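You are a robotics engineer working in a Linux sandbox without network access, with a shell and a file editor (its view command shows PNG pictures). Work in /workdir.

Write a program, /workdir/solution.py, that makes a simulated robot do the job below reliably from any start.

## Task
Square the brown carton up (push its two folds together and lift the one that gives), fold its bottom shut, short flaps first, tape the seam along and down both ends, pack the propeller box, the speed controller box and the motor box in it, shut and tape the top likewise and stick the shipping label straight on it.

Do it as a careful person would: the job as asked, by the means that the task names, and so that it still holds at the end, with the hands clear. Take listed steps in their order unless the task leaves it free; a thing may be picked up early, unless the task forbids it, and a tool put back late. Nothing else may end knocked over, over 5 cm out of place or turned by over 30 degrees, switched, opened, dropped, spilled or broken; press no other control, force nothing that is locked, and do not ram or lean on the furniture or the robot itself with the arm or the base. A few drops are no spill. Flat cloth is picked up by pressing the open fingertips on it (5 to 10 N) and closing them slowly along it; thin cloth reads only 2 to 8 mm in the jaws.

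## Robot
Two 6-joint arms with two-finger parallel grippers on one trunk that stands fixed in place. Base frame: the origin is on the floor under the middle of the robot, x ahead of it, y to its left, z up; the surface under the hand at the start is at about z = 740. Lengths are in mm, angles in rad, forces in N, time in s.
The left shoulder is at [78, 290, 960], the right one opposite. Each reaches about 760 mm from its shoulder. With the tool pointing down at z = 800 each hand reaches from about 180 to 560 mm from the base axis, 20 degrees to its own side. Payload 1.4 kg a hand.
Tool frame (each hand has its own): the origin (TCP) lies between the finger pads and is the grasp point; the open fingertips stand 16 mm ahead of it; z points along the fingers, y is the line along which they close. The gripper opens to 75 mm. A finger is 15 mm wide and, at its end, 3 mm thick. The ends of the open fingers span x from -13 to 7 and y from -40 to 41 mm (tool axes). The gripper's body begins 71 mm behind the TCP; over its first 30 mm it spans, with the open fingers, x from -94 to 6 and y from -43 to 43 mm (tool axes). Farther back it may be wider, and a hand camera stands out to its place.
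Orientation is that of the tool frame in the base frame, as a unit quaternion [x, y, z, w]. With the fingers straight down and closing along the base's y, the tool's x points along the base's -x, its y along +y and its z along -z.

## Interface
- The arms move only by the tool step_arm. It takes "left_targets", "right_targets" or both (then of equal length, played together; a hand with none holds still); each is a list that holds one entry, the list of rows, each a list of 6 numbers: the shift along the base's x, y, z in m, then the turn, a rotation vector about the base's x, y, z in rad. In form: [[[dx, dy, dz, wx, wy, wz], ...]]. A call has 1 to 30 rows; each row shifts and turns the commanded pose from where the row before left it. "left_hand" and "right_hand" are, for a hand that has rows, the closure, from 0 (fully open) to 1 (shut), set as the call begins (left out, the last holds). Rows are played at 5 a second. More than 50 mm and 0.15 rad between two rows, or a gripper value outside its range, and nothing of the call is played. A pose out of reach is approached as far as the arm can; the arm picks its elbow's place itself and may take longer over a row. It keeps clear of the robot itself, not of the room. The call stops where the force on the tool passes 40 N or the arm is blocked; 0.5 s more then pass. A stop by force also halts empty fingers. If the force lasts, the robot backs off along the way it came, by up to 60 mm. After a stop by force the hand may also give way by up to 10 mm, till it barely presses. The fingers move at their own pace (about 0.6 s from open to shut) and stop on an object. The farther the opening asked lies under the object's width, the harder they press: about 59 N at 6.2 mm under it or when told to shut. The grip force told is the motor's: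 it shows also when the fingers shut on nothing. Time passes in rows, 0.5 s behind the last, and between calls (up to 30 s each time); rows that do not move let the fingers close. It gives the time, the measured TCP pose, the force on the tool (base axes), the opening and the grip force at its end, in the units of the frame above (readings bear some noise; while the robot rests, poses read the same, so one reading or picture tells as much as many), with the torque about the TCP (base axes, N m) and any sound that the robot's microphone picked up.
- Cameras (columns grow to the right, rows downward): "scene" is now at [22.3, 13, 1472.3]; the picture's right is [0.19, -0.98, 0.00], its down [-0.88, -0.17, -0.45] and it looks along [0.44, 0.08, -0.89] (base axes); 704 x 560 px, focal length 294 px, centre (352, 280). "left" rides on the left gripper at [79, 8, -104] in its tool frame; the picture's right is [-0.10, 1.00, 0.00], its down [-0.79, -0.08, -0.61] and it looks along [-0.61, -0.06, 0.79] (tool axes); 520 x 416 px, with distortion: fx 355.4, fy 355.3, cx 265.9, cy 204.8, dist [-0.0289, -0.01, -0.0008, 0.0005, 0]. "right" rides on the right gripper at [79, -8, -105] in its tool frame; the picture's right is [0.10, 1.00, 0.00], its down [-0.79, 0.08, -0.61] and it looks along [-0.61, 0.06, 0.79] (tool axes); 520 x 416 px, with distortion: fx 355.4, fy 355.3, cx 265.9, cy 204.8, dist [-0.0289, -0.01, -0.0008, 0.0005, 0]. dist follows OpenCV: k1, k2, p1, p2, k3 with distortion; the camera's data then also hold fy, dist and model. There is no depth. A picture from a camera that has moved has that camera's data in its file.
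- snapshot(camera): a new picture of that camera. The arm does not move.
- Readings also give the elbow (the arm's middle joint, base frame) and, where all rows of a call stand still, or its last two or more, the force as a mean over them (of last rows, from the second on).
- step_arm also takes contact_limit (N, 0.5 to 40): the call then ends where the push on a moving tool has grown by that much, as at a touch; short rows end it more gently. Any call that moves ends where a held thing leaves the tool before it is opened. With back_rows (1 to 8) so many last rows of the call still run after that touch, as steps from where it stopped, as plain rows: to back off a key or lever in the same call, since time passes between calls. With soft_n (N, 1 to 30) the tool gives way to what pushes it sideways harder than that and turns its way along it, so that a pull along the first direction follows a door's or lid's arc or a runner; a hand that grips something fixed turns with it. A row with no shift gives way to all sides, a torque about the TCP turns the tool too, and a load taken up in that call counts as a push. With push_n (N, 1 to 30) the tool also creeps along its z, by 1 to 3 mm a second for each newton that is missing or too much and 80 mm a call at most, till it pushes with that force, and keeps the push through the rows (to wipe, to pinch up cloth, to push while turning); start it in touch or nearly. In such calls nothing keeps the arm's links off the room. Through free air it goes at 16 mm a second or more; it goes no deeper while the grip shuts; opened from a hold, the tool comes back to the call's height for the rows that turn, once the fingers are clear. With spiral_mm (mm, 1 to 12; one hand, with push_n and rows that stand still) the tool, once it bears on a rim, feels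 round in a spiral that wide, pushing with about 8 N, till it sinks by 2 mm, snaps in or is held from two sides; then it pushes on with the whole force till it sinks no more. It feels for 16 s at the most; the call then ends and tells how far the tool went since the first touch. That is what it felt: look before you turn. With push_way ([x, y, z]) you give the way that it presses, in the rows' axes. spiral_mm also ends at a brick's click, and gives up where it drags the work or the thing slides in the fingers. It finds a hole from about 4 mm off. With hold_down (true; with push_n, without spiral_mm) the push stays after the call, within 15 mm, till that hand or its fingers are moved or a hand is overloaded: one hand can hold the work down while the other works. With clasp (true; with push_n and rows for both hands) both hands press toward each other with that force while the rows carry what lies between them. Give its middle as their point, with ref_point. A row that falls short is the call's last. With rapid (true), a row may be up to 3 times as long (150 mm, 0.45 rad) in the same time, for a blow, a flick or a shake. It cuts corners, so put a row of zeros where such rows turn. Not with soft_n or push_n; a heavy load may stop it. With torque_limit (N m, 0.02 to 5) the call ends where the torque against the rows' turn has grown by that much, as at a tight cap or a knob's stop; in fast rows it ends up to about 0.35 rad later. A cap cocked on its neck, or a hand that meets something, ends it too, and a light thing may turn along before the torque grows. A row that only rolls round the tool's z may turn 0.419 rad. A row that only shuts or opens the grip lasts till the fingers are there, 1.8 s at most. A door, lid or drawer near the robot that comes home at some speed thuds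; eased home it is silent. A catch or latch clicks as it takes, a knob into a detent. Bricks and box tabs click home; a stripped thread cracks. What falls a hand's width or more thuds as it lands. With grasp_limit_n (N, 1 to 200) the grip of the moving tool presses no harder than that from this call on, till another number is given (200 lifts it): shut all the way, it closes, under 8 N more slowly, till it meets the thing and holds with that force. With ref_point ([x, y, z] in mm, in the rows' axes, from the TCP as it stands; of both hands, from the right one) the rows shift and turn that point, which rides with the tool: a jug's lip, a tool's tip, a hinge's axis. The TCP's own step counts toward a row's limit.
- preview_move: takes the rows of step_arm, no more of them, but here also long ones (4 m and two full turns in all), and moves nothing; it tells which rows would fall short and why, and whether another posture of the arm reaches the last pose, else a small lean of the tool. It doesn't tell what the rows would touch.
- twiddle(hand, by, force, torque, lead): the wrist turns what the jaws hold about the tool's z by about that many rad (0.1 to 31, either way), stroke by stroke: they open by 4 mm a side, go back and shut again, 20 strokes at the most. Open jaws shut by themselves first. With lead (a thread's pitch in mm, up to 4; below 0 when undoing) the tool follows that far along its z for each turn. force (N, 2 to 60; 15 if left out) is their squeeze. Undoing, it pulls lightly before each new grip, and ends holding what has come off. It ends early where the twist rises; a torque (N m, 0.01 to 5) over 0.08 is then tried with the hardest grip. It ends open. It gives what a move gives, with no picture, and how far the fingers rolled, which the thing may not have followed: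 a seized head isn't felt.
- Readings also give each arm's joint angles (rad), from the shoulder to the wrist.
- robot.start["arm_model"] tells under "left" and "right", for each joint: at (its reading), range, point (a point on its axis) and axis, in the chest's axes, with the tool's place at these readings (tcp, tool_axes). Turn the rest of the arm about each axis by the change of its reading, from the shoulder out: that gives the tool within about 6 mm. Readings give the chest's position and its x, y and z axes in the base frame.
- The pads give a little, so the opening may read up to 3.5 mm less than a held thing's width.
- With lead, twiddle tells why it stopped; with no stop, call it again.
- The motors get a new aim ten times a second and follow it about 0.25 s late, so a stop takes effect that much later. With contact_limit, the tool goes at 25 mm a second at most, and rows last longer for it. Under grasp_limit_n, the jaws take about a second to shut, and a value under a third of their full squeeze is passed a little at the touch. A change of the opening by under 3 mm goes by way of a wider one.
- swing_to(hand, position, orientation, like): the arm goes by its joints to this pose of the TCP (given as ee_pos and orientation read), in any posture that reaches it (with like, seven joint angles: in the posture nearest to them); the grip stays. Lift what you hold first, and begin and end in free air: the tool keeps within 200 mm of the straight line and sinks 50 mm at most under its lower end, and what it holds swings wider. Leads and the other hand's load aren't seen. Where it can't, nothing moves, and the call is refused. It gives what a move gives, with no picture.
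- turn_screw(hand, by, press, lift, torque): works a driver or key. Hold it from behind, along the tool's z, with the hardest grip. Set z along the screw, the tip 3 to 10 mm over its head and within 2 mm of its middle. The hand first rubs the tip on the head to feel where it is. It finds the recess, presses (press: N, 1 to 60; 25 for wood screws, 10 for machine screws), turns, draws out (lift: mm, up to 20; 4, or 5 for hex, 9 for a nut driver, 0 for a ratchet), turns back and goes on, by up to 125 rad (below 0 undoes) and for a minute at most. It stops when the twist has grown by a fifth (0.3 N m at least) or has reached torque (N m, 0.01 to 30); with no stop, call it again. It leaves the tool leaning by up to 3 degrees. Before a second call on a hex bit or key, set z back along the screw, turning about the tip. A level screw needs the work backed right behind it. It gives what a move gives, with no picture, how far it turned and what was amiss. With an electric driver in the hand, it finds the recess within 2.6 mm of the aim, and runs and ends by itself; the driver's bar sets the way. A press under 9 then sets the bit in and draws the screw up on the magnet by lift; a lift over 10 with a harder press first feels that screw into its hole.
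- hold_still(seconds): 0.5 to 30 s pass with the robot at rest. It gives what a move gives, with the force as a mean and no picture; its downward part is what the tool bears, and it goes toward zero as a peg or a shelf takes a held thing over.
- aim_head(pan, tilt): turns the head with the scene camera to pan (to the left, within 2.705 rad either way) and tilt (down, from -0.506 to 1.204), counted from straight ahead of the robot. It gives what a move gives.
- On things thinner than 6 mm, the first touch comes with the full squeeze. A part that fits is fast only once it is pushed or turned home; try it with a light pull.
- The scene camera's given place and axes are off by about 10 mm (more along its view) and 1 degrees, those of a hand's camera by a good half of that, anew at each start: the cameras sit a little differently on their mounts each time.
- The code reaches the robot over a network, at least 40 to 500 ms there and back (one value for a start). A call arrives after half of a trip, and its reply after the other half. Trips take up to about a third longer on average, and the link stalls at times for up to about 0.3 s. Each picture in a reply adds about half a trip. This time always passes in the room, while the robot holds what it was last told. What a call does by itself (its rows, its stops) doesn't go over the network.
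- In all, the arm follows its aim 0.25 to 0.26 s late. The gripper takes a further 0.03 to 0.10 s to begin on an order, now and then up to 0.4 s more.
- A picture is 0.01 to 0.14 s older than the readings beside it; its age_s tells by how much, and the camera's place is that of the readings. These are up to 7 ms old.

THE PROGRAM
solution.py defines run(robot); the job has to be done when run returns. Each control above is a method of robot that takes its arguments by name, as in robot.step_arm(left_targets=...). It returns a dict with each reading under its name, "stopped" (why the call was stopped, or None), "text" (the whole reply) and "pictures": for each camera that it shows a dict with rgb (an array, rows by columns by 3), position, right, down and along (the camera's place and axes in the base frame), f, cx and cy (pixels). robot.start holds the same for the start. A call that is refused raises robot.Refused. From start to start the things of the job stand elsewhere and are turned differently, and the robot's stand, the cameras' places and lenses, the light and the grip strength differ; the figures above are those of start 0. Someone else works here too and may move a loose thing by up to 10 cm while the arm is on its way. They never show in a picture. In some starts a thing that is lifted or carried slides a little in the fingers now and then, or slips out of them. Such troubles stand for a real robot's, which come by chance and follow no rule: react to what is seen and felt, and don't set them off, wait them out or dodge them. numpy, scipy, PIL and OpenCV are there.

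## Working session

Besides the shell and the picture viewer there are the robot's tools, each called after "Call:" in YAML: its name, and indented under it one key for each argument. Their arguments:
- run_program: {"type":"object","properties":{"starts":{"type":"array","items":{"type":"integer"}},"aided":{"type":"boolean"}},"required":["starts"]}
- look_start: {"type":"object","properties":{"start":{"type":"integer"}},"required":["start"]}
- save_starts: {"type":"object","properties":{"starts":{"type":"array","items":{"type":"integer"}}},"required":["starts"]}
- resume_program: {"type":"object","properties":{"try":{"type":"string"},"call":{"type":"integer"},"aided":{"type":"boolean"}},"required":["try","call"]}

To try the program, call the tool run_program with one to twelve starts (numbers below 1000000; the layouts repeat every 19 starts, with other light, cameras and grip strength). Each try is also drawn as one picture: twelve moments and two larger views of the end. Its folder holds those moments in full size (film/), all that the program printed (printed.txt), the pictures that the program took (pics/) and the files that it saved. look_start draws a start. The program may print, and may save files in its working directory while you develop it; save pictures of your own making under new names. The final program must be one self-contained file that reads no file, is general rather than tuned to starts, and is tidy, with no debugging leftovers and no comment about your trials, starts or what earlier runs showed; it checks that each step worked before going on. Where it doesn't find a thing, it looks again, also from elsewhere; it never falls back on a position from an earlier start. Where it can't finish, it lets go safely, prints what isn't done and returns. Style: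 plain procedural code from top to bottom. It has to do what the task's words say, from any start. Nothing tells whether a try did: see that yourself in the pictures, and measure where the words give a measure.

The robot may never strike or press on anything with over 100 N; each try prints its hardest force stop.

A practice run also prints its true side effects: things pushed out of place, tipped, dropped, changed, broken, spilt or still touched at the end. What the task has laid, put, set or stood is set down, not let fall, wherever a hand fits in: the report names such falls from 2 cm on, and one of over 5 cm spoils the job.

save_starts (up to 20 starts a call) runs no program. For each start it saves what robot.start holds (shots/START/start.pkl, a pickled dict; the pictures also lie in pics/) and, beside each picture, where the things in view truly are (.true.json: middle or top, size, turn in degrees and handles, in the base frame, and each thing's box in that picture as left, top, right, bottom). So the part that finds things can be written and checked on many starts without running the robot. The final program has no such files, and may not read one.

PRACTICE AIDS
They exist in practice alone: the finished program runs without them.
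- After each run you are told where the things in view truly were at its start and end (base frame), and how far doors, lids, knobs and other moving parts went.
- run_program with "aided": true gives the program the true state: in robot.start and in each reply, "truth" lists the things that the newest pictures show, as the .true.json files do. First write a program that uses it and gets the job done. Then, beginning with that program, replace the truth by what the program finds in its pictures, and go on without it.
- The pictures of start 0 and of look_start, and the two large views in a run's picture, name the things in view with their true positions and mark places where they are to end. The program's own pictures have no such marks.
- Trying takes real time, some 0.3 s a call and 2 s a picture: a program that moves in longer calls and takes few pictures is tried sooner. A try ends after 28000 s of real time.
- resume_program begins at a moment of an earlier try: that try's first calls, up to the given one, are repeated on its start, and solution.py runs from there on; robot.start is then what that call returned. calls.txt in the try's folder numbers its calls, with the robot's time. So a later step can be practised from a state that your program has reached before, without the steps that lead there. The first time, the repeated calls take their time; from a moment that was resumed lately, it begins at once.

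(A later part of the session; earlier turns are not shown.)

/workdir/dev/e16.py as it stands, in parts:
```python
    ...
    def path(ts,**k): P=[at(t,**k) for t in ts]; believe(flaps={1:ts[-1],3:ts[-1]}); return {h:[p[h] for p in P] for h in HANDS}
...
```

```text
truly, at the start (base frame, mm): brown carton middle [465.0, -180.0, 742.0], turned -90.0 degrees; propeller box middle [425.0, 171.0, 754.0], turned 116.0 degrees; brown carton inside top [423.0, -180.0, 813.0], turned -90.0 degrees; speed controller box middle [318.0, 147.0, 753.0], turned -105.0 degrees; motor box middle [326.0, -11.0, 761.0], turned 154.0 degrees; shipping label middle [568.0, 50.0, 815.0], turned -90.0 degrees; brown carton back bottom flap middle [381.0, -320.0, 751.0], turned to 0.0 degrees (shut 90.0, open 0.0); brown carton front bottom flap middle [381.0, -180.0, 742.0], turned to 0.0 degrees (shut 90.0, open 0.0); brown carton back wall middle [465.0, -320.0, 751.0], turned to 178.0 degrees (shut 90.0, open 0.0); brown carton left bottom flap middle [385.0, -145.0, 748.0], turned to 0.0 degrees (shut 90.0, open 0.0); brown carton left wall middle [465.0, -145.0, 748.0], turned to 2.0 degrees (shut 90.0, open 0.0); brown carton back top flap middle [549.0, -320.0, 751.0], turned to 0.0 degrees (shut 90.0, open 0.0); brown carton front top flap middle [549.0, -180.0, 742.0], turned to 0.0 degrees (shut 90.0, open 0.0); brown carton left top flap middle [545.0, -145.0, 748.0], turned to 0.0 degrees (shut 90.0, open 0.0); red tape gun middle [489.0, -541.0, 769.0], turned 10.0 degrees; label feeder middle [601.0, 50.0, 777.0], turned -90.0 degrees
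truly, at the end (base frame, mm): brown carton middle [505.0, -204.0, 790.0], turned -67.0 degrees; motor box middle [425.0, -251.0, 767.0], turned -68.0 degrees; shipping label middle [471.0, -216.0, 840.0], turned -157.0 degrees; brown carton back top flap middle [404.0, -241.0, 838.0], turned to 89.9 degrees (shut 90.0, open 0.0); brown carton right top flap middle [467.0, -295.0, 834.0], turned to 89.8 degrees (shut 90.0, open 0.0); brown carton back wall middle [371.0, -255.0, 790.0], turned to 87.9 degrees (shut 90.0, open 0.0); brown carton right wall middle [479.0, -328.0, 790.0], turned to 92.1 degrees (shut 90.0, open 0.0); brown carton front top flap middle [472.0, -218.0, 838.0], turned to 90.2 degrees (shut 90.0, open 0.0); brown carton left top flap middle [409.0, -164.0, 834.0], turned to 89.8 degrees (shut 90.0, open 0.0); red tape gun middle [491.0, -539.0, 769.0], turned 10.0 degrees; brown carton left wall middle [397.0, -131.0, 790.0], turned to 92.1 degrees (shut 90.0, open 0.0)
truly, parts that move: brown carton back bottom flap turns from 90 (shut) to 0 (open) degrees: 0 at the start, -1.5 to 90.3 on the way, 89.9 at the end; brown carton front bottom flap turns from 90 (shut) to 0 (open) degrees: 0 at the start, -1.5 to 90.4 on the way, 89.9 at the end; brown carton back wall turns from 90 (shut) to 0 (open) degrees: 178 at the start, 45 to 178 on the way, 87.9 at the end; brown carton left bottom flap turns from 90 (shut) to 0 (open) degrees: 0 at the start, 0 to 139.4 on the way, 89.7 at the end; brown carton left wall turns from 90 (shut) to 0 (open) degrees: 2 at the start, 2 to 135 on the way, 92.1 at the end; brown carton back top flap turns from 90 (shut) to 0 (open) degrees: 0 at the start, -0.7 to 90.4 on the way, 89.9 at the end; brown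 carton front top flap turns from 90 (shut) to 0 (open) degrees: 0 at the start, -3.8 to 90.3 on the way, 90.2 at the end; brown carton left top flap turns from 90 (shut) to 0 (open) degrees: 0 at the start, -4.1 to 143.9 on the way, 89.8 at the end

start 149: the program ran to its end; ended at 1527 s after 625 calls; force stops 0; side effects: none; picture: runs/072_start149/film.png
truly, at the start (base frame, mm): brown carton middle [485.0, -215.0, 742.0], turned -109.0 degrees; propeller box middle [390.0, 176.0, 754.0], turned -154.0 degrees; brown carton inside top [445.0, -202.0, 813.0], turned -109.0 degrees; speed controller box middle [346.0, -17.0, 753.0], turned 61.0 degrees; motor box middle [568.0, 182.0, 761.0], turned -75.0 degrees; shipping label middle [471.0, 33.0, 815.0], turned -92.0 degrees; brown carton left bottom flap middle [421.0, -156.0, 748.0], turned to 0.0 degrees (shut 90.0, open 0.0); brown carton front bottom flap middle [406.0, -188.0, 742.0], turned to 0.0 degrees (shut 90.0, open 0.0); brown carton back bottom flap middle [361.0, -320.0, 751.0], turned to 0.0 degrees (shut 90.0, open 0.0); brown carton left wall middle [497.0, -182.0, 748.0], turned to 2.0 degrees (shut 90.0, open 0.0); brown carton back wall middle [440.0, -348.0, 751.0], turned to 178.0 degrees (shut 90.0, open 0.0); label feeder middle [504.0, 32.0, 777.0], turned -92.0 degrees; brown carton left top flap middle [572.0, -208.0, 748.0], turned to 0.0 degrees (shut 90.0, open 0.0); brown carton front top flap middle [565.0, -242.0, 742.0], turned to 0.0 degrees (shut 90.0, open 0.0); brown carton back top flap middle [519.0, -375.0, 751.0], turned to 0.0 degrees (shut 90.0, open 0.0)
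truly, at the end (base frame, mm): motor box middle [431.0, -215.0, 766.0], turned -52.0 degrees; shipping label middle [462.0, -167.0, 840.0], turned -143.0 degrees; brown carton back top flap middle [408.0, -215.0, 838.0], turned to 90.0 degrees (shut 90.0, open 0.0); brown carton back wall middle [380.0, -237.0, 790.0], turned to 91.1 degrees (shut 90.0, open 0.0); brown carton right top flap middle [479.0, -249.0, 834.0], turned to 89.9 degrees (shut 90.0, open 0.0); brown carton right wall middle [500.0, -278.0, 790.0], turned to 88.9 degrees (shut 90.0, open 0.0); brown carton front top flap middle [464.0, -169.0, 838.0], turned to 90.2 degrees (shut 90.0, open 0.0); brown carton left top flap middle [394.0, -135.0, 834.0], turned to 89.9 degrees (shut 90.0, open 0.0); brown carton back bottom flap middle [408.0, -215.0, 742.0], turned to 90.0 degrees (shut 90.0, open 0.0); red tape gun middle [524.0, -583.0, 769.0], turned 20.0 degrees; brown carton left wall middle [372.0, -107.0, 790.0], turned to 88.9 degrees (shut 90.0, open 0.0); label feeder middle [504.0, 32.0, 777.0], turned -92.0 degrees
truly, parts that move: brown carton left bottom flap turns from 90 (shut) to 0 (open) degrees: 0 at the start, 0 to 142.7 on the way, 89.7 at the end; brown carton front bottom flap turns from 90 (shut) to 0 (open) degrees: 0 at the start, -1.5 to 90.3 on the way, 89.9 at the end; brown carton back bottom flap turns from 90 (shut) to 0 (open) degrees: 0 at the start, -1.5 to 90.3 on the way, 90 at the end; brown carton left wall turns from 90 (shut) to 0 (open) degrees: 2 at the start, 2 to 135 on the way, 88.9 at the end; brown carton back wall turns from 90 (shut) to 0 (open) degrees: 178 at the start, 45 to 178 on the way, 91.1 at the end; brown carton left top flap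 turns from 90 (shut) to 0 (open) degrees: 0 at the start, -0.2 to 144.9 on the way, 89.9 at the end; brown carton front top flap turns from 90 (shut) to 0 (open) degrees: 0 at the start, -0.2 to 90.3 on the way, 90.2 at the end; brown carton back top flap turns from 90 (shut) to 0 (open) degrees: 0 at the start, -0.5 to 90.4 on the way, 90 at the end

start 150: the program ran to its end; ended at 1830 s after 695 calls; force stops 0; side effects: none; picture: runs/072_start150/film.png
truly, at the start (base frame, mm): brown carton middle [437.0, -37.0, 742.0], turned -93.0 degrees; propeller box middle [465.0, 155.0, 754.0], turned -93.0 degrees; brown carton inside top [395.0, -35.0, 813.0], turned -93.0 degrees; speed controller box middle [339.0, 308.0, 753.0], turned 96.0 degrees; motor box middle [381.0, 136.0, 761.0], turned -17.0 degrees; shipping label middle [568.0, 150.0, 815.0], turned -90.0 degrees; brown carton front bottom flap middle [353.0, -33.0, 742.0], turned to 0.0 degrees (shut 90.0, open 0.0); brown carton left bottom flap middle [359.0, 2.0, 748.0], turned to 0.0 degrees (shut 90.0, open 0.0); brown carton back bottom flap middle [346.0, -172.0, 751.0], turned to 0.0 degrees (shut 90.0, open 0.0); brown carton left wall middle [439.0, -2.0, 748.0], turned to 2.0 degrees (shut 90.0, open 0.0); brown carton back wall middle [430.0, -177.0, 751.0], turned to 178.0 degrees (shut 90.0, open 0.0); brown carton left top flap middle [519.0, -6.0, 748.0], turned to 0.0 degrees (shut 90.0, open 0.0); brown carton front top flap middle [521.0, -41.0, 742.0], turned to 0.0 degrees (shut 90.0, open 0.0); brown carton back top flap middle [514.0, -181.0, 751.0], turned to 0.0 degrees (shut 90.0, open 0.0); label feeder middle [601.0, 150.0, 777.0], turned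 -90.0 degrees
truly, at the end (base frame, mm): brown carton inside top [456.0, -129.0, 748.0], turned -51.0 degrees; motor box middle [452.0, -156.0, 767.0], turned 130.0 degrees; shipping label middle [486.0, -108.0, 840.0], turned -142.0 degrees; red tape gun middle [490.0, -439.0, 769.0], turned 11.0 degrees; brown carton back wall middle [401.0, -176.0, 790.0], turned to 90.9 degrees (shut 90.0, open 0.0); brown carton back top flap middle [429.0, -154.0, 838.0], turned to 89.9 degrees (shut 90.0, open 0.0); brown carton right wall middle [523.0, -214.0, 790.0], turned to 89.1 degrees (shut 90.0, open 0.0); label feeder middle [601.0, 150.0, 777.0], turned -90.0 degrees; brown carton front top flap middle [484.0, -107.0, 838.0], turned to 90.3 degrees (shut 90.0, open 0.0); brown carton left top flap middle [412.0, -74.0, 834.0], turned to 90.0 degrees (shut 90.0, open 0.0); brown carton left wall middle [389.0, -47.0, 790.0], turned to 89.1 degrees (shut 90.0, open 0.0)
truly, parts that move: brown carton front bottom flap turns from 90 (shut) to 0 (open) degrees: 0 at the start, 0 to 90.3 on the way, 89.9 at the end; brown carton left bottom flap turns from 90 (shut) to 0 (open) degrees: 0 at the start, 0 to 148.7 on the way, 89.7 at the end; brown carton back bottom flap turns from 90 (shut) to 0 (open) degrees: 0 at the start, 0 to 90.3 on the way, 90 at the end; brown carton left wall turns from 90 (shut) to 0 (open) degrees: 2 at the start, 2 to 135 on the way, 89.1 at the end; brown carton back wall turns from 90 (shut) to 0 (open) degrees: 178 at the start, 45 to 178 on the way, 90.9 at the end; brown carton left top flap turns from 90 (shut) to 0 (open) degrees: 0 at the start, -1.4 to 145 on the way, 90 at the end; brown carton front top flap turns from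 90 (shut) to 0 (open) degrees: 0 at the start, 0 to 90.3 on the way, 90.3 at the end; brown carton back top flap turns from 90 (shut) to 0 (open) degrees: 0 at the start, -1.3 to 90.3 on the way, 89.9 at the end
tape the bottom: the fingers do not get round the tape gun
tape the bottom: the fingers do not get round the tape gun
put the tape gun back: the tape gun is not in the hand
put the tape gun back: stopped in row 1 (right hand): the held thing left the tool; the commanded pose is now the measured one

start 151: the program ran to its end; ended at 1733 s after 700 calls; force stops 0; side effects: none; picture: runs/072_start151/film.png
truly, at the start (base frame, mm): propeller box middle [397.0, 234.0, 754.0], turned 100.0 degrees; brown carton inside top [420.0, -195.0, 813.0], turned -99.0 degrees; speed controller box middle [304.0, 22.0, 753.0], turned 97.0 degrees; motor box middle [273.0, -154.0, 761.0], turned 173.0 degrees; shipping label middle [480.0, 58.0, 815.0], turned -74.0 degrees; brown carton back bottom flap middle [356.0, -326.0, 751.0], turned to 0.0 degrees (shut 90.0, open 0.0); brown carton front bottom flap middle [378.0, -188.0, 742.0], turned to 0.0 degrees (shut 90.0, open 0.0); label feeder middle [511.0, 68.0, 777.0], turned -74.0 degrees; brown carton left bottom flap middle [388.0, -154.0, 748.0], turned to 0.0 degrees (shut 90.0, open 0.0); brown carton back wall middle [439.0, -339.0, 751.0], turned to 178.0 degrees (shut 90.0, open 0.0); brown carton left wall middle [467.0, -166.0, 748.0], turned to 2.0 degrees (shut 90.0, open 0.0); brown carton back top flap middle [522.0, -353.0, 751.0], turned to 0.0 degrees (shut 90.0, open 0.0); brown carton front top flap middle [544.0, -214.0, 742.0], turned to 0.0 degrees (shut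 90.0, open 0.0); brown carton left top flap middle [546.0, -179.0, 748.0], turned to 0.0 degrees (shut 90.0, open 0.0); red tape gun middle [399.0, -568.0, 769.0], turned 16.0 degrees
truly, at the end (base frame, mm): brown carton middle [496.0, -218.0, 790.0], turned -72.0 degrees; motor box middle [417.0, -264.0, 767.0], turned 108.0 degrees; shipping label middle [463.0, -229.0, 840.0], turned -161.0 degrees; brown carton right top flap middle [451.0, -311.0, 834.0], turned to 89.9 degrees (shut 90.0, open 0.0); brown carton back top flap middle [395.0, -256.0, 838.0], turned to 89.8 degrees (shut 90.0, open 0.0); brown carton back wall middle [361.0, -267.0, 790.0], turned to 91.5 degrees (shut 90.0, open 0.0); brown carton right wall middle [463.0, -344.0, 790.0], turned to 88.5 degrees (shut 90.0, open 0.0); red tape gun middle [400.0, -569.0, 769.0], turned 17.0 degrees; brown carton front top flap middle [463.0, -230.0, 838.0], turned to 90.3 degrees (shut 90.0, open 0.0); brown carton left top flap middle [407.0, -175.0, 834.0], turned to 89.9 degrees (shut 90.0, open 0.0); brown carton left wall middle [395.0, -141.0, 790.0], turned to 88.5 degrees (shut 90.0, open 0.0); label feeder middle [511.0, 68.0, 777.0], turned -73.0 degrees
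truly, parts that move: brown carton back bottom flap turns from 90 (shut) to 0 (open) degrees: 0 at the start, 0 to 90.4 on the way, 89.9 at the end; brown carton front bottom flap turns from 90 (shut) to 0 (open) degrees: 0 at the start, 0 to 90.3 on the way, 89.9 at the end; brown carton left bottom flap turns from 90 (shut) to 0 (open) degrees: 0 at the start, 0 to 150 on the way, 89.7 at the end; brown carton back wall turns from 90 (shut) to 0 (open) degrees: 178 at the start, 45 to 178 on the way, 91.5 at the end; brown carton left wall turns from 90 (shut) to 0 (open) degrees: 2 at the start, 2 to 135 on the way, 88.5 at the end; brown carton back top flap turns from 90 (shut) to 0 (open) degrees: 0 at the start, -0.5 to 90.3 on the way, 89.8 at the end; brown carton front top flap turns from 90 (shut) to 0 (open) degrees: 0 at the start, -0.2 to 90.3 on the way, 90.3 at the end; brown carton left top flap turns from 90 (shut) to 0 (open) degrees: 0 at the start, -1.5 to 145.1 on the way, 89.9 at the end
pack the boxes: the fingers do not get round the motor box

start 152: the program ran to its end; ended at 1518 s after 632 calls; force stops 0; side effects: none; picture: runs/072_start152/film.png
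truly, at the start (base frame, mm): brown carton middle [365.0, -80.0, 742.0], turned -90.0 degrees; propeller box middle [365.0, 155.0, 754.0], turned -93.0 degrees; brown carton inside top [323.0, -80.0, 813.0], turned -90.0 degrees; speed controller box middle [222.0, 278.0, 753.0], turned 2.0 degrees; motor box middle [237.0, 108.0, 761.0], turned -65.0 degrees; shipping label middle [468.0, 150.0, 815.0], turned -90.0 degrees; label feeder middle [501.0, 150.0, 777.0], turned -90.0 degrees; brown carton left bottom flap middle [285.0, -45.0, 748.0], turned to 0.0 degrees (shut 90.0, open 0.0); brown carton front bottom flap middle [281.0, -80.0, 742.0], turned to 0.0 degrees (shut 90.0, open 0.0); brown carton left wall middle [365.0, -45.0, 748.0], turned to 2.0 degrees (shut 90.0, open 0.0); brown carton back bottom flap middle [281.0, -220.0, 751.0], turned to 0.0 degrees (shut 90.0, open 0.0); brown carton left top flap middle [445.0, -45.0, 748.0], turned to 0.0 degrees (shut 90.0, open 0.0); brown carton back wall middle [365.0, -220.0, 751.0], turned to 178.0 degrees (shut 90.0, open 0.0); brown carton front top flap middle [449.0, -80.0, 742.0], turned to 0.0 degrees (shut 90.0, open 0.0); brown carton back top flap middle [449.0, -220.0, 751.0], turned to 0.0 degrees (shut 90.0, open 0.0)
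truly, at the end (base frame, mm): motor box middle [436.0, -196.0, 767.0], turned 37.0 degrees; shipping label middle [466.0, -152.0, 840.0], turned -145.0 degrees; red tape gun middle [390.0, -437.0, 769.0], turned 11.0 degrees; brown carton back top flap middle [414.0, -193.0, 838.0], turned to 90.0 degrees (shut 90.0, open 0.0); brown carton back wall middle [385.0, -214.0, 790.0], turned to 91.8 degrees (shut 90.0, open 0.0); brown carton right top flap middle [483.0, -228.0, 834.0], turned to 89.9 degrees (shut 90.0, open 0.0); label feeder middle [501.0, 150.0, 777.0], turned -90.0 degrees; brown carton right wall middle [505.0, -256.0, 790.0], turned to 88.2 degrees (shut 90.0, open 0.0); brown carton front top flap middle [470.0, -147.0, 838.0], turned to 90.3 degrees (shut 90.0, open 0.0); brown carton left top flap middle [400.0, -112.0, 834.0], turned to 89.9 degrees (shut 90.0, open 0.0); brown carton left wall middle [378.0, -84.0, 790.0], turned to 88.2 degrees (shut 90.0, open 0.0)
truly, parts that move: brown carton left bottom flap turns from 90 (shut) to 0 (open) degrees: 0 at the start, 0 to 146.6 on the way, 89.7 at the end; brown carton front bottom flap turns from 90 (shut) to 0 (open) degrees: 0 at the start, -3.3 to 90.3 on the way, 89.9 at the end; brown carton left wall turns from 90 (shut) to 0 (open) degrees: 2 at the start, 2 to 135 on the way, 88.2 at the end; brown carton back bottom flap turns from 90 (shut) to 0 (open) degrees: 0 at the start, -2.7 to 90.3 on the way, 89.9 at the end; brown carton left top flap turns from 90 (shut) to 0 (open) degrees: 0 at the start, -1.5 to 145.1 on the way, 89.9 at the end; brown carton back wall turns from 90 (shut) to 0 (open) degrees: 178 at the start, 45 to 178 on the way, 91.8 at the end; brown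 carton front top flap turns from 90 (shut) to 0 (open) degrees: 0 at the start, -0.4 to 90.3 on the way, 90.3 at the end; brown carton back top flap turns from 90 (shut) to 0 (open) degrees: 0 at the start, -0.5 to 90.4 on the way, 90 at the end

start 153: the program ran to its end; ended at 1519 s after 638 calls; force stops 0; side effects: none; picture: runs/072_start153/film.png
truly, at the start (base frame, mm): brown carton middle [496.0, -140.0, 742.0], turned -93.0 degrees; propeller box middle [469.0, 75.0, 754.0], turned -103.0 degrees; brown carton inside top [454.0, -138.0, 813.0], turned -93.0 degrees; speed controller box middle [396.0, 284.0, 753.0], turned 81.0 degrees; motor box middle [327.0, 28.0, 761.0], turned -6.0 degrees; shipping label middle [550.0, 207.0, 815.0], turned -93.0 degrees; brown carton front bottom flap middle [412.0, -136.0, 742.0], turned to 0.0 degrees (shut 90.0, open 0.0); brown carton back bottom flap middle [404.0, -275.0, 751.0], turned to 0.0 degrees (shut 90.0, open 0.0); brown carton left bottom flap middle [418.0, -101.0, 748.0], turned to 0.0 degrees (shut 90.0, open 0.0); brown carton back wall middle [488.0, -280.0, 751.0], turned to 178.0 degrees (shut 90.0, open 0.0); brown carton left wall middle [498.0, -105.0, 748.0], turned to 2.0 degrees (shut 90.0, open 0.0); brown carton front top flap middle [580.0, -145.0, 742.0], turned to 0.0 degrees (shut 90.0, open 0.0); brown carton back top flap middle [572.0, -285.0, 751.0], turned to 0.0 degrees (shut 90.0, open 0.0); brown carton left top flap middle [578.0, -110.0, 748.0], turned to 0.0 degrees (shut 90.0, open 0.0); red tape gun middle [538.0, -473.0, 769.0], turned -13.0 degrees; label feeder middle [583.0, 205.0, 777.0], turned -93.0 degrees
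truly, at the end (base frame, mm): motor box middle [444.0, -160.0, 766.0], turned -52.0 degrees; shipping label middle [474.0, -113.0, 840.0], turned -142.0 degrees; brown carton back wall middle [392.0, -181.0, 790.0], turned to 90.9 degrees (shut 90.0, open 0.0); brown carton back top flap middle [421.0, -160.0, 838.0], turned to 89.9 degrees (shut 90.0, open 0.0); label feeder middle [583.0, 205.0, 777.0], turned -93.0 degrees; red tape gun middle [538.0, -472.0, 769.0], turned -12.0 degrees; brown carton right wall middle [514.0, -221.0, 790.0], turned to 89.1 degrees (shut 90.0, open 0.0); brown carton back bottom flap middle [421.0, -160.0, 742.0], turned to 90.0 degrees (shut 90.0, open 0.0); brown carton front top flap middle [477.0, -114.0, 838.0], turned to 90.3 degrees (shut 90.0, open 0.0); brown carton left top flap middle [405.0, -80.0, 834.0], turned to 89.9 degrees (shut 90.0, open 0.0); brown carton left wall middle [383.0, -52.0, 790.0], turned to 89.1 degrees (shut 90.0, open 0.0)
truly, parts that move: brown carton front bottom flap turns from 90 (shut) to 0 (open) degrees: 0 at the start, -1.5 to 90.4 on the way, 89.9 at the end; brown carton back bottom flap turns from 90 (shut) to 0 (open) degrees: 0 at the start, -1.5 to 90.3 on the way, 90 at the end; brown carton left bottom flap turns from 90 (shut) to 0 (open) degrees: 0 at the start, 0 to 148.5 on the way, 89.7 at the end; brown carton back wall turns from 90 (shut) to 0 (open) degrees: 178 at the start, 45 to 178 on the way, 90.9 at the end; brown carton left wall turns from 90 (shut) to 0 (open) degrees: 2 at the start, 2 to 135 on the way, 89.1 at the end; brown carton front top flap turns from 90 (shut) to 0 (open) degrees: 0 at the start, 0 to 90.3 on the way, 90.3 at the end; brown carton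 back top flap turns from 90 (shut) to 0 (open) degrees: 0 at the start, 0 to 90.4 on the way, 89.9 at the end; brown carton left top flap turns from 90 (shut) to 0 (open) degrees: 0 at the start, -1.4 to 145 on the way, 89.9 at the end

start 154: the program ran to its end; ended at 1607 s after 676 calls; force stops 0; side effects: none; picture: runs/072_start154/film.png
truly, at the start (base frame, mm): brown carton middle [440.0, -151.0, 742.0], turned -90.0 degrees; propeller box middle [415.0, 105.0, 754.0], turned -93.0 degrees; brown carton inside top [398.0, -151.0, 813.0], turned -90.0 degrees; speed controller box middle [299.0, 194.0, 753.0], turned 64.0 degrees; motor box middle [341.0, 30.0, 761.0], turned -88.0 degrees; shipping label middle [518.0, 100.0, 815.0], turned -90.0 degrees; brown carton left bottom flap middle [360.0, -116.0, 748.0], turned to 0.0 degrees (shut 90.0, open 0.0); brown carton front bottom flap middle [356.0, -151.0, 742.0], turned to 0.0 degrees (shut 90.0, open 0.0); brown carton left wall middle [440.0, -116.0, 748.0], turned to 2.0 degrees (shut 90.0, open 0.0); brown carton back bottom flap middle [356.0, -291.0, 751.0], turned to 0.0 degrees (shut 90.0, open 0.0); brown carton back wall middle [440.0, -291.0, 751.0], turned to 178.0 degrees (shut 90.0, open 0.0); brown carton left top flap middle [520.0, -116.0, 748.0], turned to 0.0 degrees (shut 90.0, open 0.0); brown carton front top flap middle [524.0, -151.0, 742.0], turned to 0.0 degrees (shut 90.0, open 0.0); brown carton back top flap middle [524.0, -291.0, 751.0], turned to 0.0 degrees (shut 90.0, open 0.0); label feeder middle [551.0, 100.0, 777.0], turned -90.0 degrees; red tape gun middle [439.0, -491.0, 769.0], turned 10.0 degrees
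truly, at the end (base frame, mm): motor box middle [448.0, -158.0, 766.0], turned -140.0 degrees; shipping label middle [476.0, -112.0, 840.0], turned -140.0 degrees; red tape gun middle [442.0, -489.0, 769.0], turned 10.0 degrees; brown carton back wall middle [397.0, -184.0, 790.0], turned to 90.5 degrees (shut 90.0, open 0.0); brown carton back top flap middle [425.0, -161.0, 838.0], turned to 90.0 degrees (shut 90.0, open 0.0); brown carton right wall middle [521.0, -219.0, 790.0], turned to 89.5 degrees (shut 90.0, open 0.0); label feeder middle [551.0, 100.0, 777.0], turned -90.0 degrees; brown carton front top flap middle [479.0, -113.0, 838.0], turned to 90.2 degrees (shut 90.0, open 0.0); brown carton left top flap middle [406.0, -82.0, 834.0], turned to 89.9 degrees (shut 90.0, open 0.0); brown carton left wall middle [383.0, -55.0, 790.0], turned to 89.5 degrees (shut 90.0, open 0.0)
truly, parts that move: brown carton left bottom flap turns from 90 (shut) to 0 (open) degrees: 0 at the start, 0 to 148.7 on the way, 89.7 at the end; brown carton front bottom flap turns from 90 (shut) to 0 (open) degrees: 0 at the start, 0 to 90.4 on the way, 89.9 at the end; brown carton left wall turns from 90 (shut) to 0 (open) degrees: 2 at the start, 2 to 135 on the way, 89.5 at the end; brown carton back bottom flap turns from 90 (shut) to 0 (open) degrees: 0 at the start, 0 to 90.1 on the way, 89.9 at the end; brown carton back wall turns from 90 (shut) to 0 (open) degrees: 178 at the start, 45 to 178 on the way, 90.5 at the end; brown carton left top flap turns from 90 (shut) to 0 (open) degrees: 0 at the start, -1.5 to 145 on the way, 89.9 at the end; brown carton front top flap turns from 90 (shut) to 0 (open) degrees: 0 at the start, -0.2 to 90.3 on the way, 90.2 at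 the end; brown carton back top flap turns from 90 (shut) to 0 (open) degrees: 0 at the start, -0.7 to 90.4 on the way, 90 at the end
tape the top: the fingers do not get round the tape gun

start 155: the program ran to its end; ended at 1524 s after 650 calls; force stops 0; side effects: none; picture: runs/072_start155/film.png
truly, at the start (base frame, mm): brown carton middle [389.0, -181.0, 742.0], turned -90.0 degrees; propeller box middle [486.0, 44.0, 754.0], turned 111.0 degrees; brown carton inside top [347.0, -181.0, 813.0], turned -90.0 degrees; speed controller box middle [393.0, 200.0, 753.0], turned -30.0 degrees; motor box middle [359.0, 25.0, 761.0], turned -96.0 degrees; shipping label middle [587.0, 73.0, 815.0], turned -83.0 degrees; brown carton front bottom flap middle [306.0, -182.0, 742.0], turned to 0.0 degrees (shut 90.0, open 0.0); brown carton back bottom flap middle [307.0, -322.0, 751.0], turned to 0.0 degrees (shut 90.0, open 0.0); brown carton left bottom flap middle [309.0, -147.0, 748.0], turned to 0.0 degrees (shut 90.0, open 0.0); brown carton back wall middle [390.0, -321.0, 751.0], turned to 178.0 degrees (shut 90.0, open 0.0); brown carton left wall middle [389.0, -146.0, 748.0], turned to 2.0 degrees (shut 90.0, open 0.0); brown carton front top flap middle [473.0, -181.0, 742.0], turned to 0.0 degrees (shut 90.0, open 0.0); brown carton back top flap middle [474.0, -320.0, 751.0], turned to 0.0 degrees (shut 90.0, open 0.0); brown carton left top flap middle [469.0, -145.0, 748.0], turned to 0.0 degrees (shut 90.0, open 0.0); carton leaflet middle [712.0, -230.0, 873.0], turned -84.0 degrees
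truly, at the end (base frame, mm): brown carton middle [488.0, -204.0, 790.0], turned -69.0 degrees; motor box middle [408.0, -250.0, 766.0], turned -159.0 degrees; shipping label middle [453.0, -216.0, 840.0], turned -159.0 degrees; brown carton right top flap middle [446.0, -298.0, 834.0], turned to 89.9 degrees (shut 90.0, open 0.0); brown carton back top flap middle [388.0, -245.0, 838.0], turned to 89.8 degrees (shut 90.0, open 0.0); brown carton back wall middle [354.0, -258.0, 790.0], turned to 91.3 degrees (shut 90.0, open 0.0); brown carton right wall middle [459.0, -331.0, 790.0], turned to 88.7 degrees (shut 90.0, open 0.0); brown carton front top flap middle [454.0, -217.0, 838.0], turned to 90.3 degrees (shut 90.0, open 0.0); brown carton left top flap middle [396.0, -164.0, 834.0], turned to 89.9 degrees (shut 90.0, open 0.0); brown carton left wall middle [383.0, -131.0, 790.0], turned to 88.7 degrees (shut 90.0, open 0.0); red tape gun middle [589.0, -552.0, 769.0], turned 4.0 degrees
truly, parts that move: brown carton front bottom flap turns from 90 (shut) to 0 (open) degrees: 0 at the start, -1.5 to 90.3 on the way, 89.9 at the end; brown carton back bottom flap turns from 90 (shut) to 0 (open) degrees: 0 at the start, -1.5 to 90.3 on the way, 89.9 at the end; brown carton left bottom flap turns from 90 (shut) to 0 (open) degrees: 0 at the start, 0 to 144 on the way, 89.7 at the end; brown carton back wall turns from 90 (shut) to 0 (open) degrees: 178 at the start, 45 to 178 on the way, 91.3 at the end; brown carton left wall turns from 90 (shut) to 0 (open) degrees: 2 at the start, 2 to 135 on the way, 88.7 at the end; brown carton front top flap turns from 90 (shut) to 0 (open) degrees: 0 at the start, -0.4 to 90.4 on the way, 90.3 at the end; brown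 carton back top flap turns from 90 (shut) to 0 (open) degrees: 0 at the start, 0 to 90.3 on the way, 89.8 at the end; brown carton left top flap turns from 90 (shut) to 0 (open) degrees: 0 at the start, -0.7 to 141 on the way, 89.9 at the end

start 156: the program ran to its end; ended at 1666 s after 671 calls; force stops 0; side effects: none; picture: runs/072_start156/film.png
truly, at the start (base frame, mm): brown carton middle [316.0, -208.0, 742.0], turned -64.0 degrees; propeller box middle [349.0, 124.0, 754.0], turned 92.0 degrees; brown carton inside top [278.0, -226.0, 813.0], turned -64.0 degrees; speed controller box middle [263.0, 57.0, 753.0], turned 8.0 degrees; motor box middle [263.0, -31.0, 761.0], turned -71.0 degrees; shipping label middle [477.0, 39.0, 815.0], turned -74.0 degrees; brown carton front bottom flap middle [240.0, -244.0, 742.0], turned to 0.0 degrees (shut 90.0, open 0.0); brown carton left bottom flap middle [228.0, -211.0, 748.0], turned to 0.0 degrees (shut 90.0, open 0.0); brown carton back bottom flap middle [301.0, -371.0, 751.0], turned to 0.0 degrees (shut 90.0, open 0.0); brown carton left wall middle [300.0, -177.0, 748.0], turned to 2.0 degrees (shut 90.0, open 0.0); brown carton back wall middle [376.0, -334.0, 751.0], turned to 178.0 degrees (shut 90.0, open 0.0); brown carton front top flap middle [391.0, -172.0, 742.0], turned to 0.0 degrees (shut 90.0, open 0.0); brown carton left top flap middle [372.0, -142.0, 748.0], turned to 0.0 degrees (shut 90.0, open 0.0); brown carton back top flap middle [452.0, -298.0, 751.0], turned to 0.0 degrees (shut 90.0, open 0.0); label feeder middle [509.0, 48.0, 777.0], turned -74.0 degrees; red tape gun middle [401.0, -543.0, 769.0], turned 11.0 degrees
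truly, at the end (base frame, mm): brown carton middle [495.0, -222.0, 790.0], turned -71.0 degrees; motor box middle [413.0, -266.0, 766.0], turned 19.0 degrees; shipping label middle [457.0, -233.0, 840.0], turned -161.0 degrees; brown carton back top flap middle [393.0, -257.0, 838.0], turned to 89.9 degrees (shut 90.0, open 0.0); brown carton right top flap middle [451.0, -312.0, 834.0], turned to 89.9 degrees (shut 90.0, open 0.0); brown carton back wall middle [360.0, -269.0, 790.0], turned to 90.2 degrees (shut 90.0, open 0.0); red tape gun middle [403.0, -536.0, 769.0], turned 10.0 degrees; brown carton right wall middle [462.0, -346.0, 790.0], turned to 89.8 degrees (shut 90.0, open 0.0); brown carton front top flap middle [462.0, -233.0, 838.0], turned to 90.3 degrees (shut 90.0, open 0.0); brown carton left top flap middle [404.0, -178.0, 834.0], turned to 89.9 degrees (shut 90.0, open 0.0); brown carton left wall middle [392.0, -144.0, 790.0], turned to 89.8 degrees (shut 90.0, open 0.0); label feeder middle [509.0, 48.0, 777.0], turned -74.0 degrees
truly, parts that move: brown carton front bottom flap turns from 90 (shut) to 0 (open) degrees: 0 at the start, 0 to 90.3 on the way, 90 at the end; brown carton left bottom flap turns from 90 (shut) to 0 (open) degrees: 0 at the start, 0 to 146.4 on the way, 89.7 at the end; brown carton back bottom flap turns from 90 (shut) to 0 (open) degrees: 0 at the start, 0 to 90.3 on the way, 89.9 at the end; brown carton left wall turns from 90 (shut) to 0 (open) degrees: 2 at the start, 2 to 135 on the way, 89.8 at the end; brown carton back wall turns from 90 (shut) to 0 (open) degrees: 178 at the start, 45 to 178 on the way, 90.2 at the end; brown carton front top flap turns from 90 (shut) to 0 (open) degrees: 0 at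 the start, 0 to 90.3 on the way, 90.3 at the end; brown carton left top flap turns from 90 (shut) to 0 (open) degrees: 0 at the start, -0.9 to 145 on the way, 89.9 at the end; brown carton back top flap turns from 90 (shut) to 0 (open) degrees: 0 at the start, -0.1 to 90.4 on the way, 89.9 at the end
```

```bash
cd /workdir; ls runs/072_start145 runs/072_start145/film; ls runs/072_start145/pics | tail -22; cat > /tmp/m.py <<'E'
import cv2,glob,numpy as np,sys
run=sys.argv[1]
ims=[]
for d in sorted(glob.glob('/workdir/runs/%s_start*'%run)):
    p=sorted(glob.glob(d+'/pics/*scene.png'))[-1]; im=cv2.imread(p)
    c=im[150:330,230:470]; c=cv2.resize(c,None,fx=1.6,fy=1.6,interpolation=cv2.INTER_CUBIC); cv2.putText(c,d[-3:],(4,16),0,.6,(0,0,255),2); ims.append(c)
ims+=[ims[0]*0]*(-len(ims)%4)
cv2.imwrite('/tmp/m.png',np.vstack([np.hstack(ims[i:i+4]) for i in range(0,len(ims),4)]))
E
python3 /tmp/m.py 072
```

```text
runs/072_start145:
calls.txt
film
film.png
pics
printed.txt
solution.py

runs/072_start145/film:
00_0s.png
01_319s.png
02_535s.png
03_817s.png
04_969s.png
05_1136s.png
06_1200s.png
07_1338s.png
08_1366s.png
09_1442s.png
10_1478s.png
11_1518s.png
621_scene.json
621_scene.png
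623_scene.json
623_scene.png
630_scene.json
630_scene.png
632_scene.json
632_scene.png
643_scene.json
643_scene.png
645_scene.json
645_scene.png
653_scene.json
653_scene.png
654_scene.json
654_scene.png
655_scene.json
655_scene.png
657_right.json
657_right.png
671_scene.json
671_scene.png
```

View /tmp/m.png

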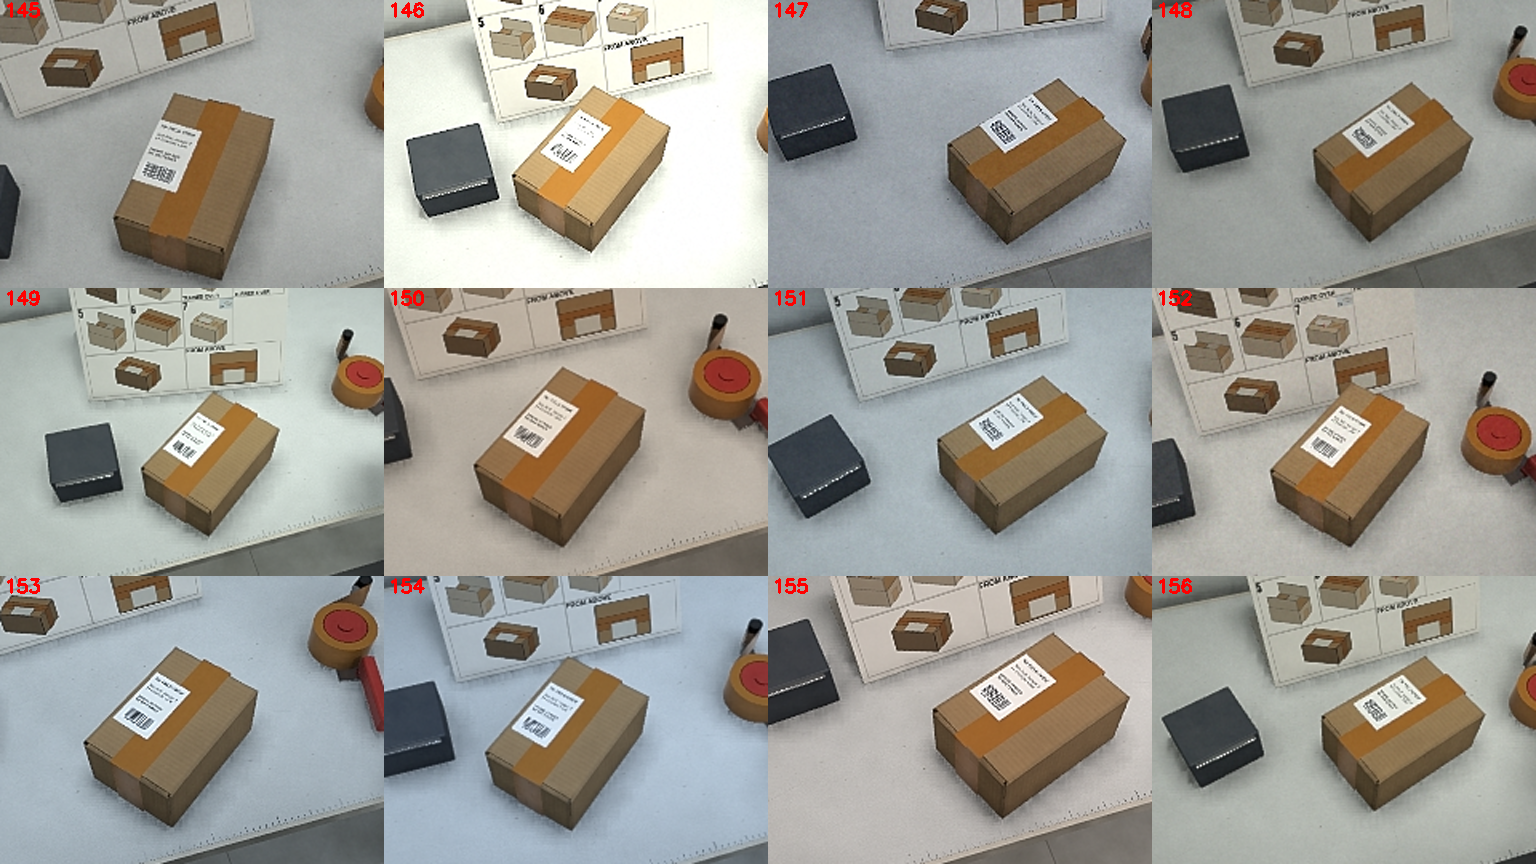

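```bash
cd /workdir; cat > /tmp/m2.py <<'E'
import cv2,glob,numpy as np,sys,os
run=sys.argv[1]
A=[];B=[]
for d in sorted(glob.glob('/workdir/runs/%s_start*'%run)):
    P=sorted(glob.glob(d+'/pics/*.png')); n=[int(os.path.basename(p).split('_')[0]) for p in P]
    S=[(k,p) for k,p in zip(n,P) if 'scene' in p]
    gaps=[(S[i+1][0]-S[i][0],i+1) for i in range(len(S)-1) if S[i][0]>100]
    big=sorted(i for g,i in sorted(gaps)[-2:])
    def crop(p):
        c=cv2.imread(p)[150:330,230:470]; c=cv2.resize(c,None,fx=1.3,fy=1.3,interpolation=cv2.INTER_CUBIC); cv2.putText(c,d[-3:],(4,16),0,.6,(0,0,255),2); return c
    A.append(crop(S[big[0]][1]))
    # last view into the carton from the right hand before the top is folded
    R=[(k,p) for k,p in zip(n,P) if 'right' in p and k<S[big[1]-1][0]]
    best=None
    for k,p in R:
        im=cv2.imread(p).astype(float); hsv=cv2.cvtColor(im.astype(np.uint8),cv2.COLOR_BGR2HSV)
        card=((hsv[...,0]>5)&(hsv[...,0]<25)&(hsv[...,1]>60)).mean(); blue=((hsv[...,0]>98)&(hsv[...,0]<122)&(hsv[...,1]>150)&(hsv[...,2]>40)).mean()
        if card>0.25 and blue>0.001: best=p
    c=cv2.resize(cv2.imread(best),(312,234)) if best else A[-1]*0; cv2.putText(c,d[-3:],(4,16),0,.6,(0,0,255),2); B.append(c)
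for X in (A,B): X+=[X[0]*0]*(-len(X)%4)
f=lambda ims: np.vstack([np.hstack(ims[i:i+4]) for i in range(0,len(ims),4)])
cv2.imwrite('/tmp/m.png',np.vstack([f(A),f(B)]))
E
python3 /tmp/m2.py 072
```

```text
(no output)
```

View /tmp/m.png

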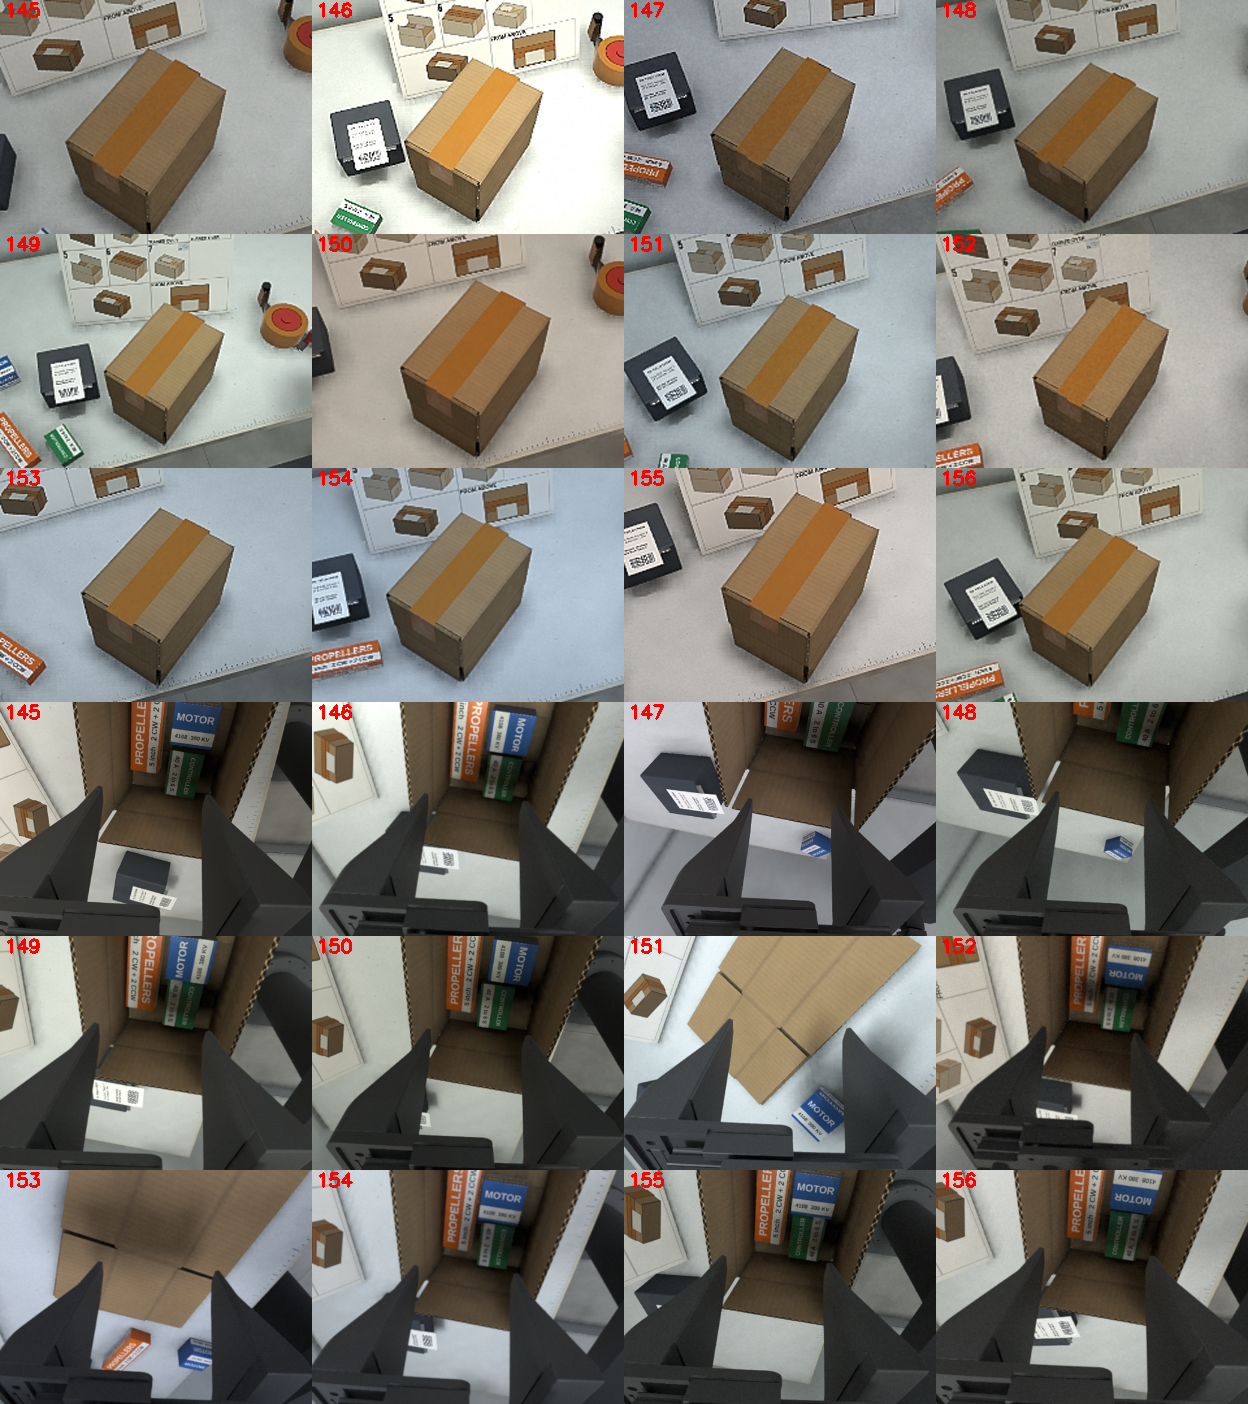

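```bash
cd /workdir; cat > /tmp/m3.py <<'E'
import cv2,glob,numpy as np,sys,os
B=[]
for s in (147,148,151,153):
    d='/workdir/runs/072_start%d'%s
    P=sorted(glob.glob(d+'/pics/*right.png'))
    for p in P[-5:-2]+[P[-1]]:
        c=cv2.resize(cv2.imread(p),(312,234)); cv2.putText(c,'%d %s'%(s,os.path.basename(p)[:3]),(4,16),0,.6,(0,0,255),2); B.append(c)
cv2.imwrite('/tmp/m.png',np.vstack([np.hstack(B[i:i+4]) for i in range(0,len(B),4)]))
E
python3 /tmp/m3.py
```

```text
(no output)
```

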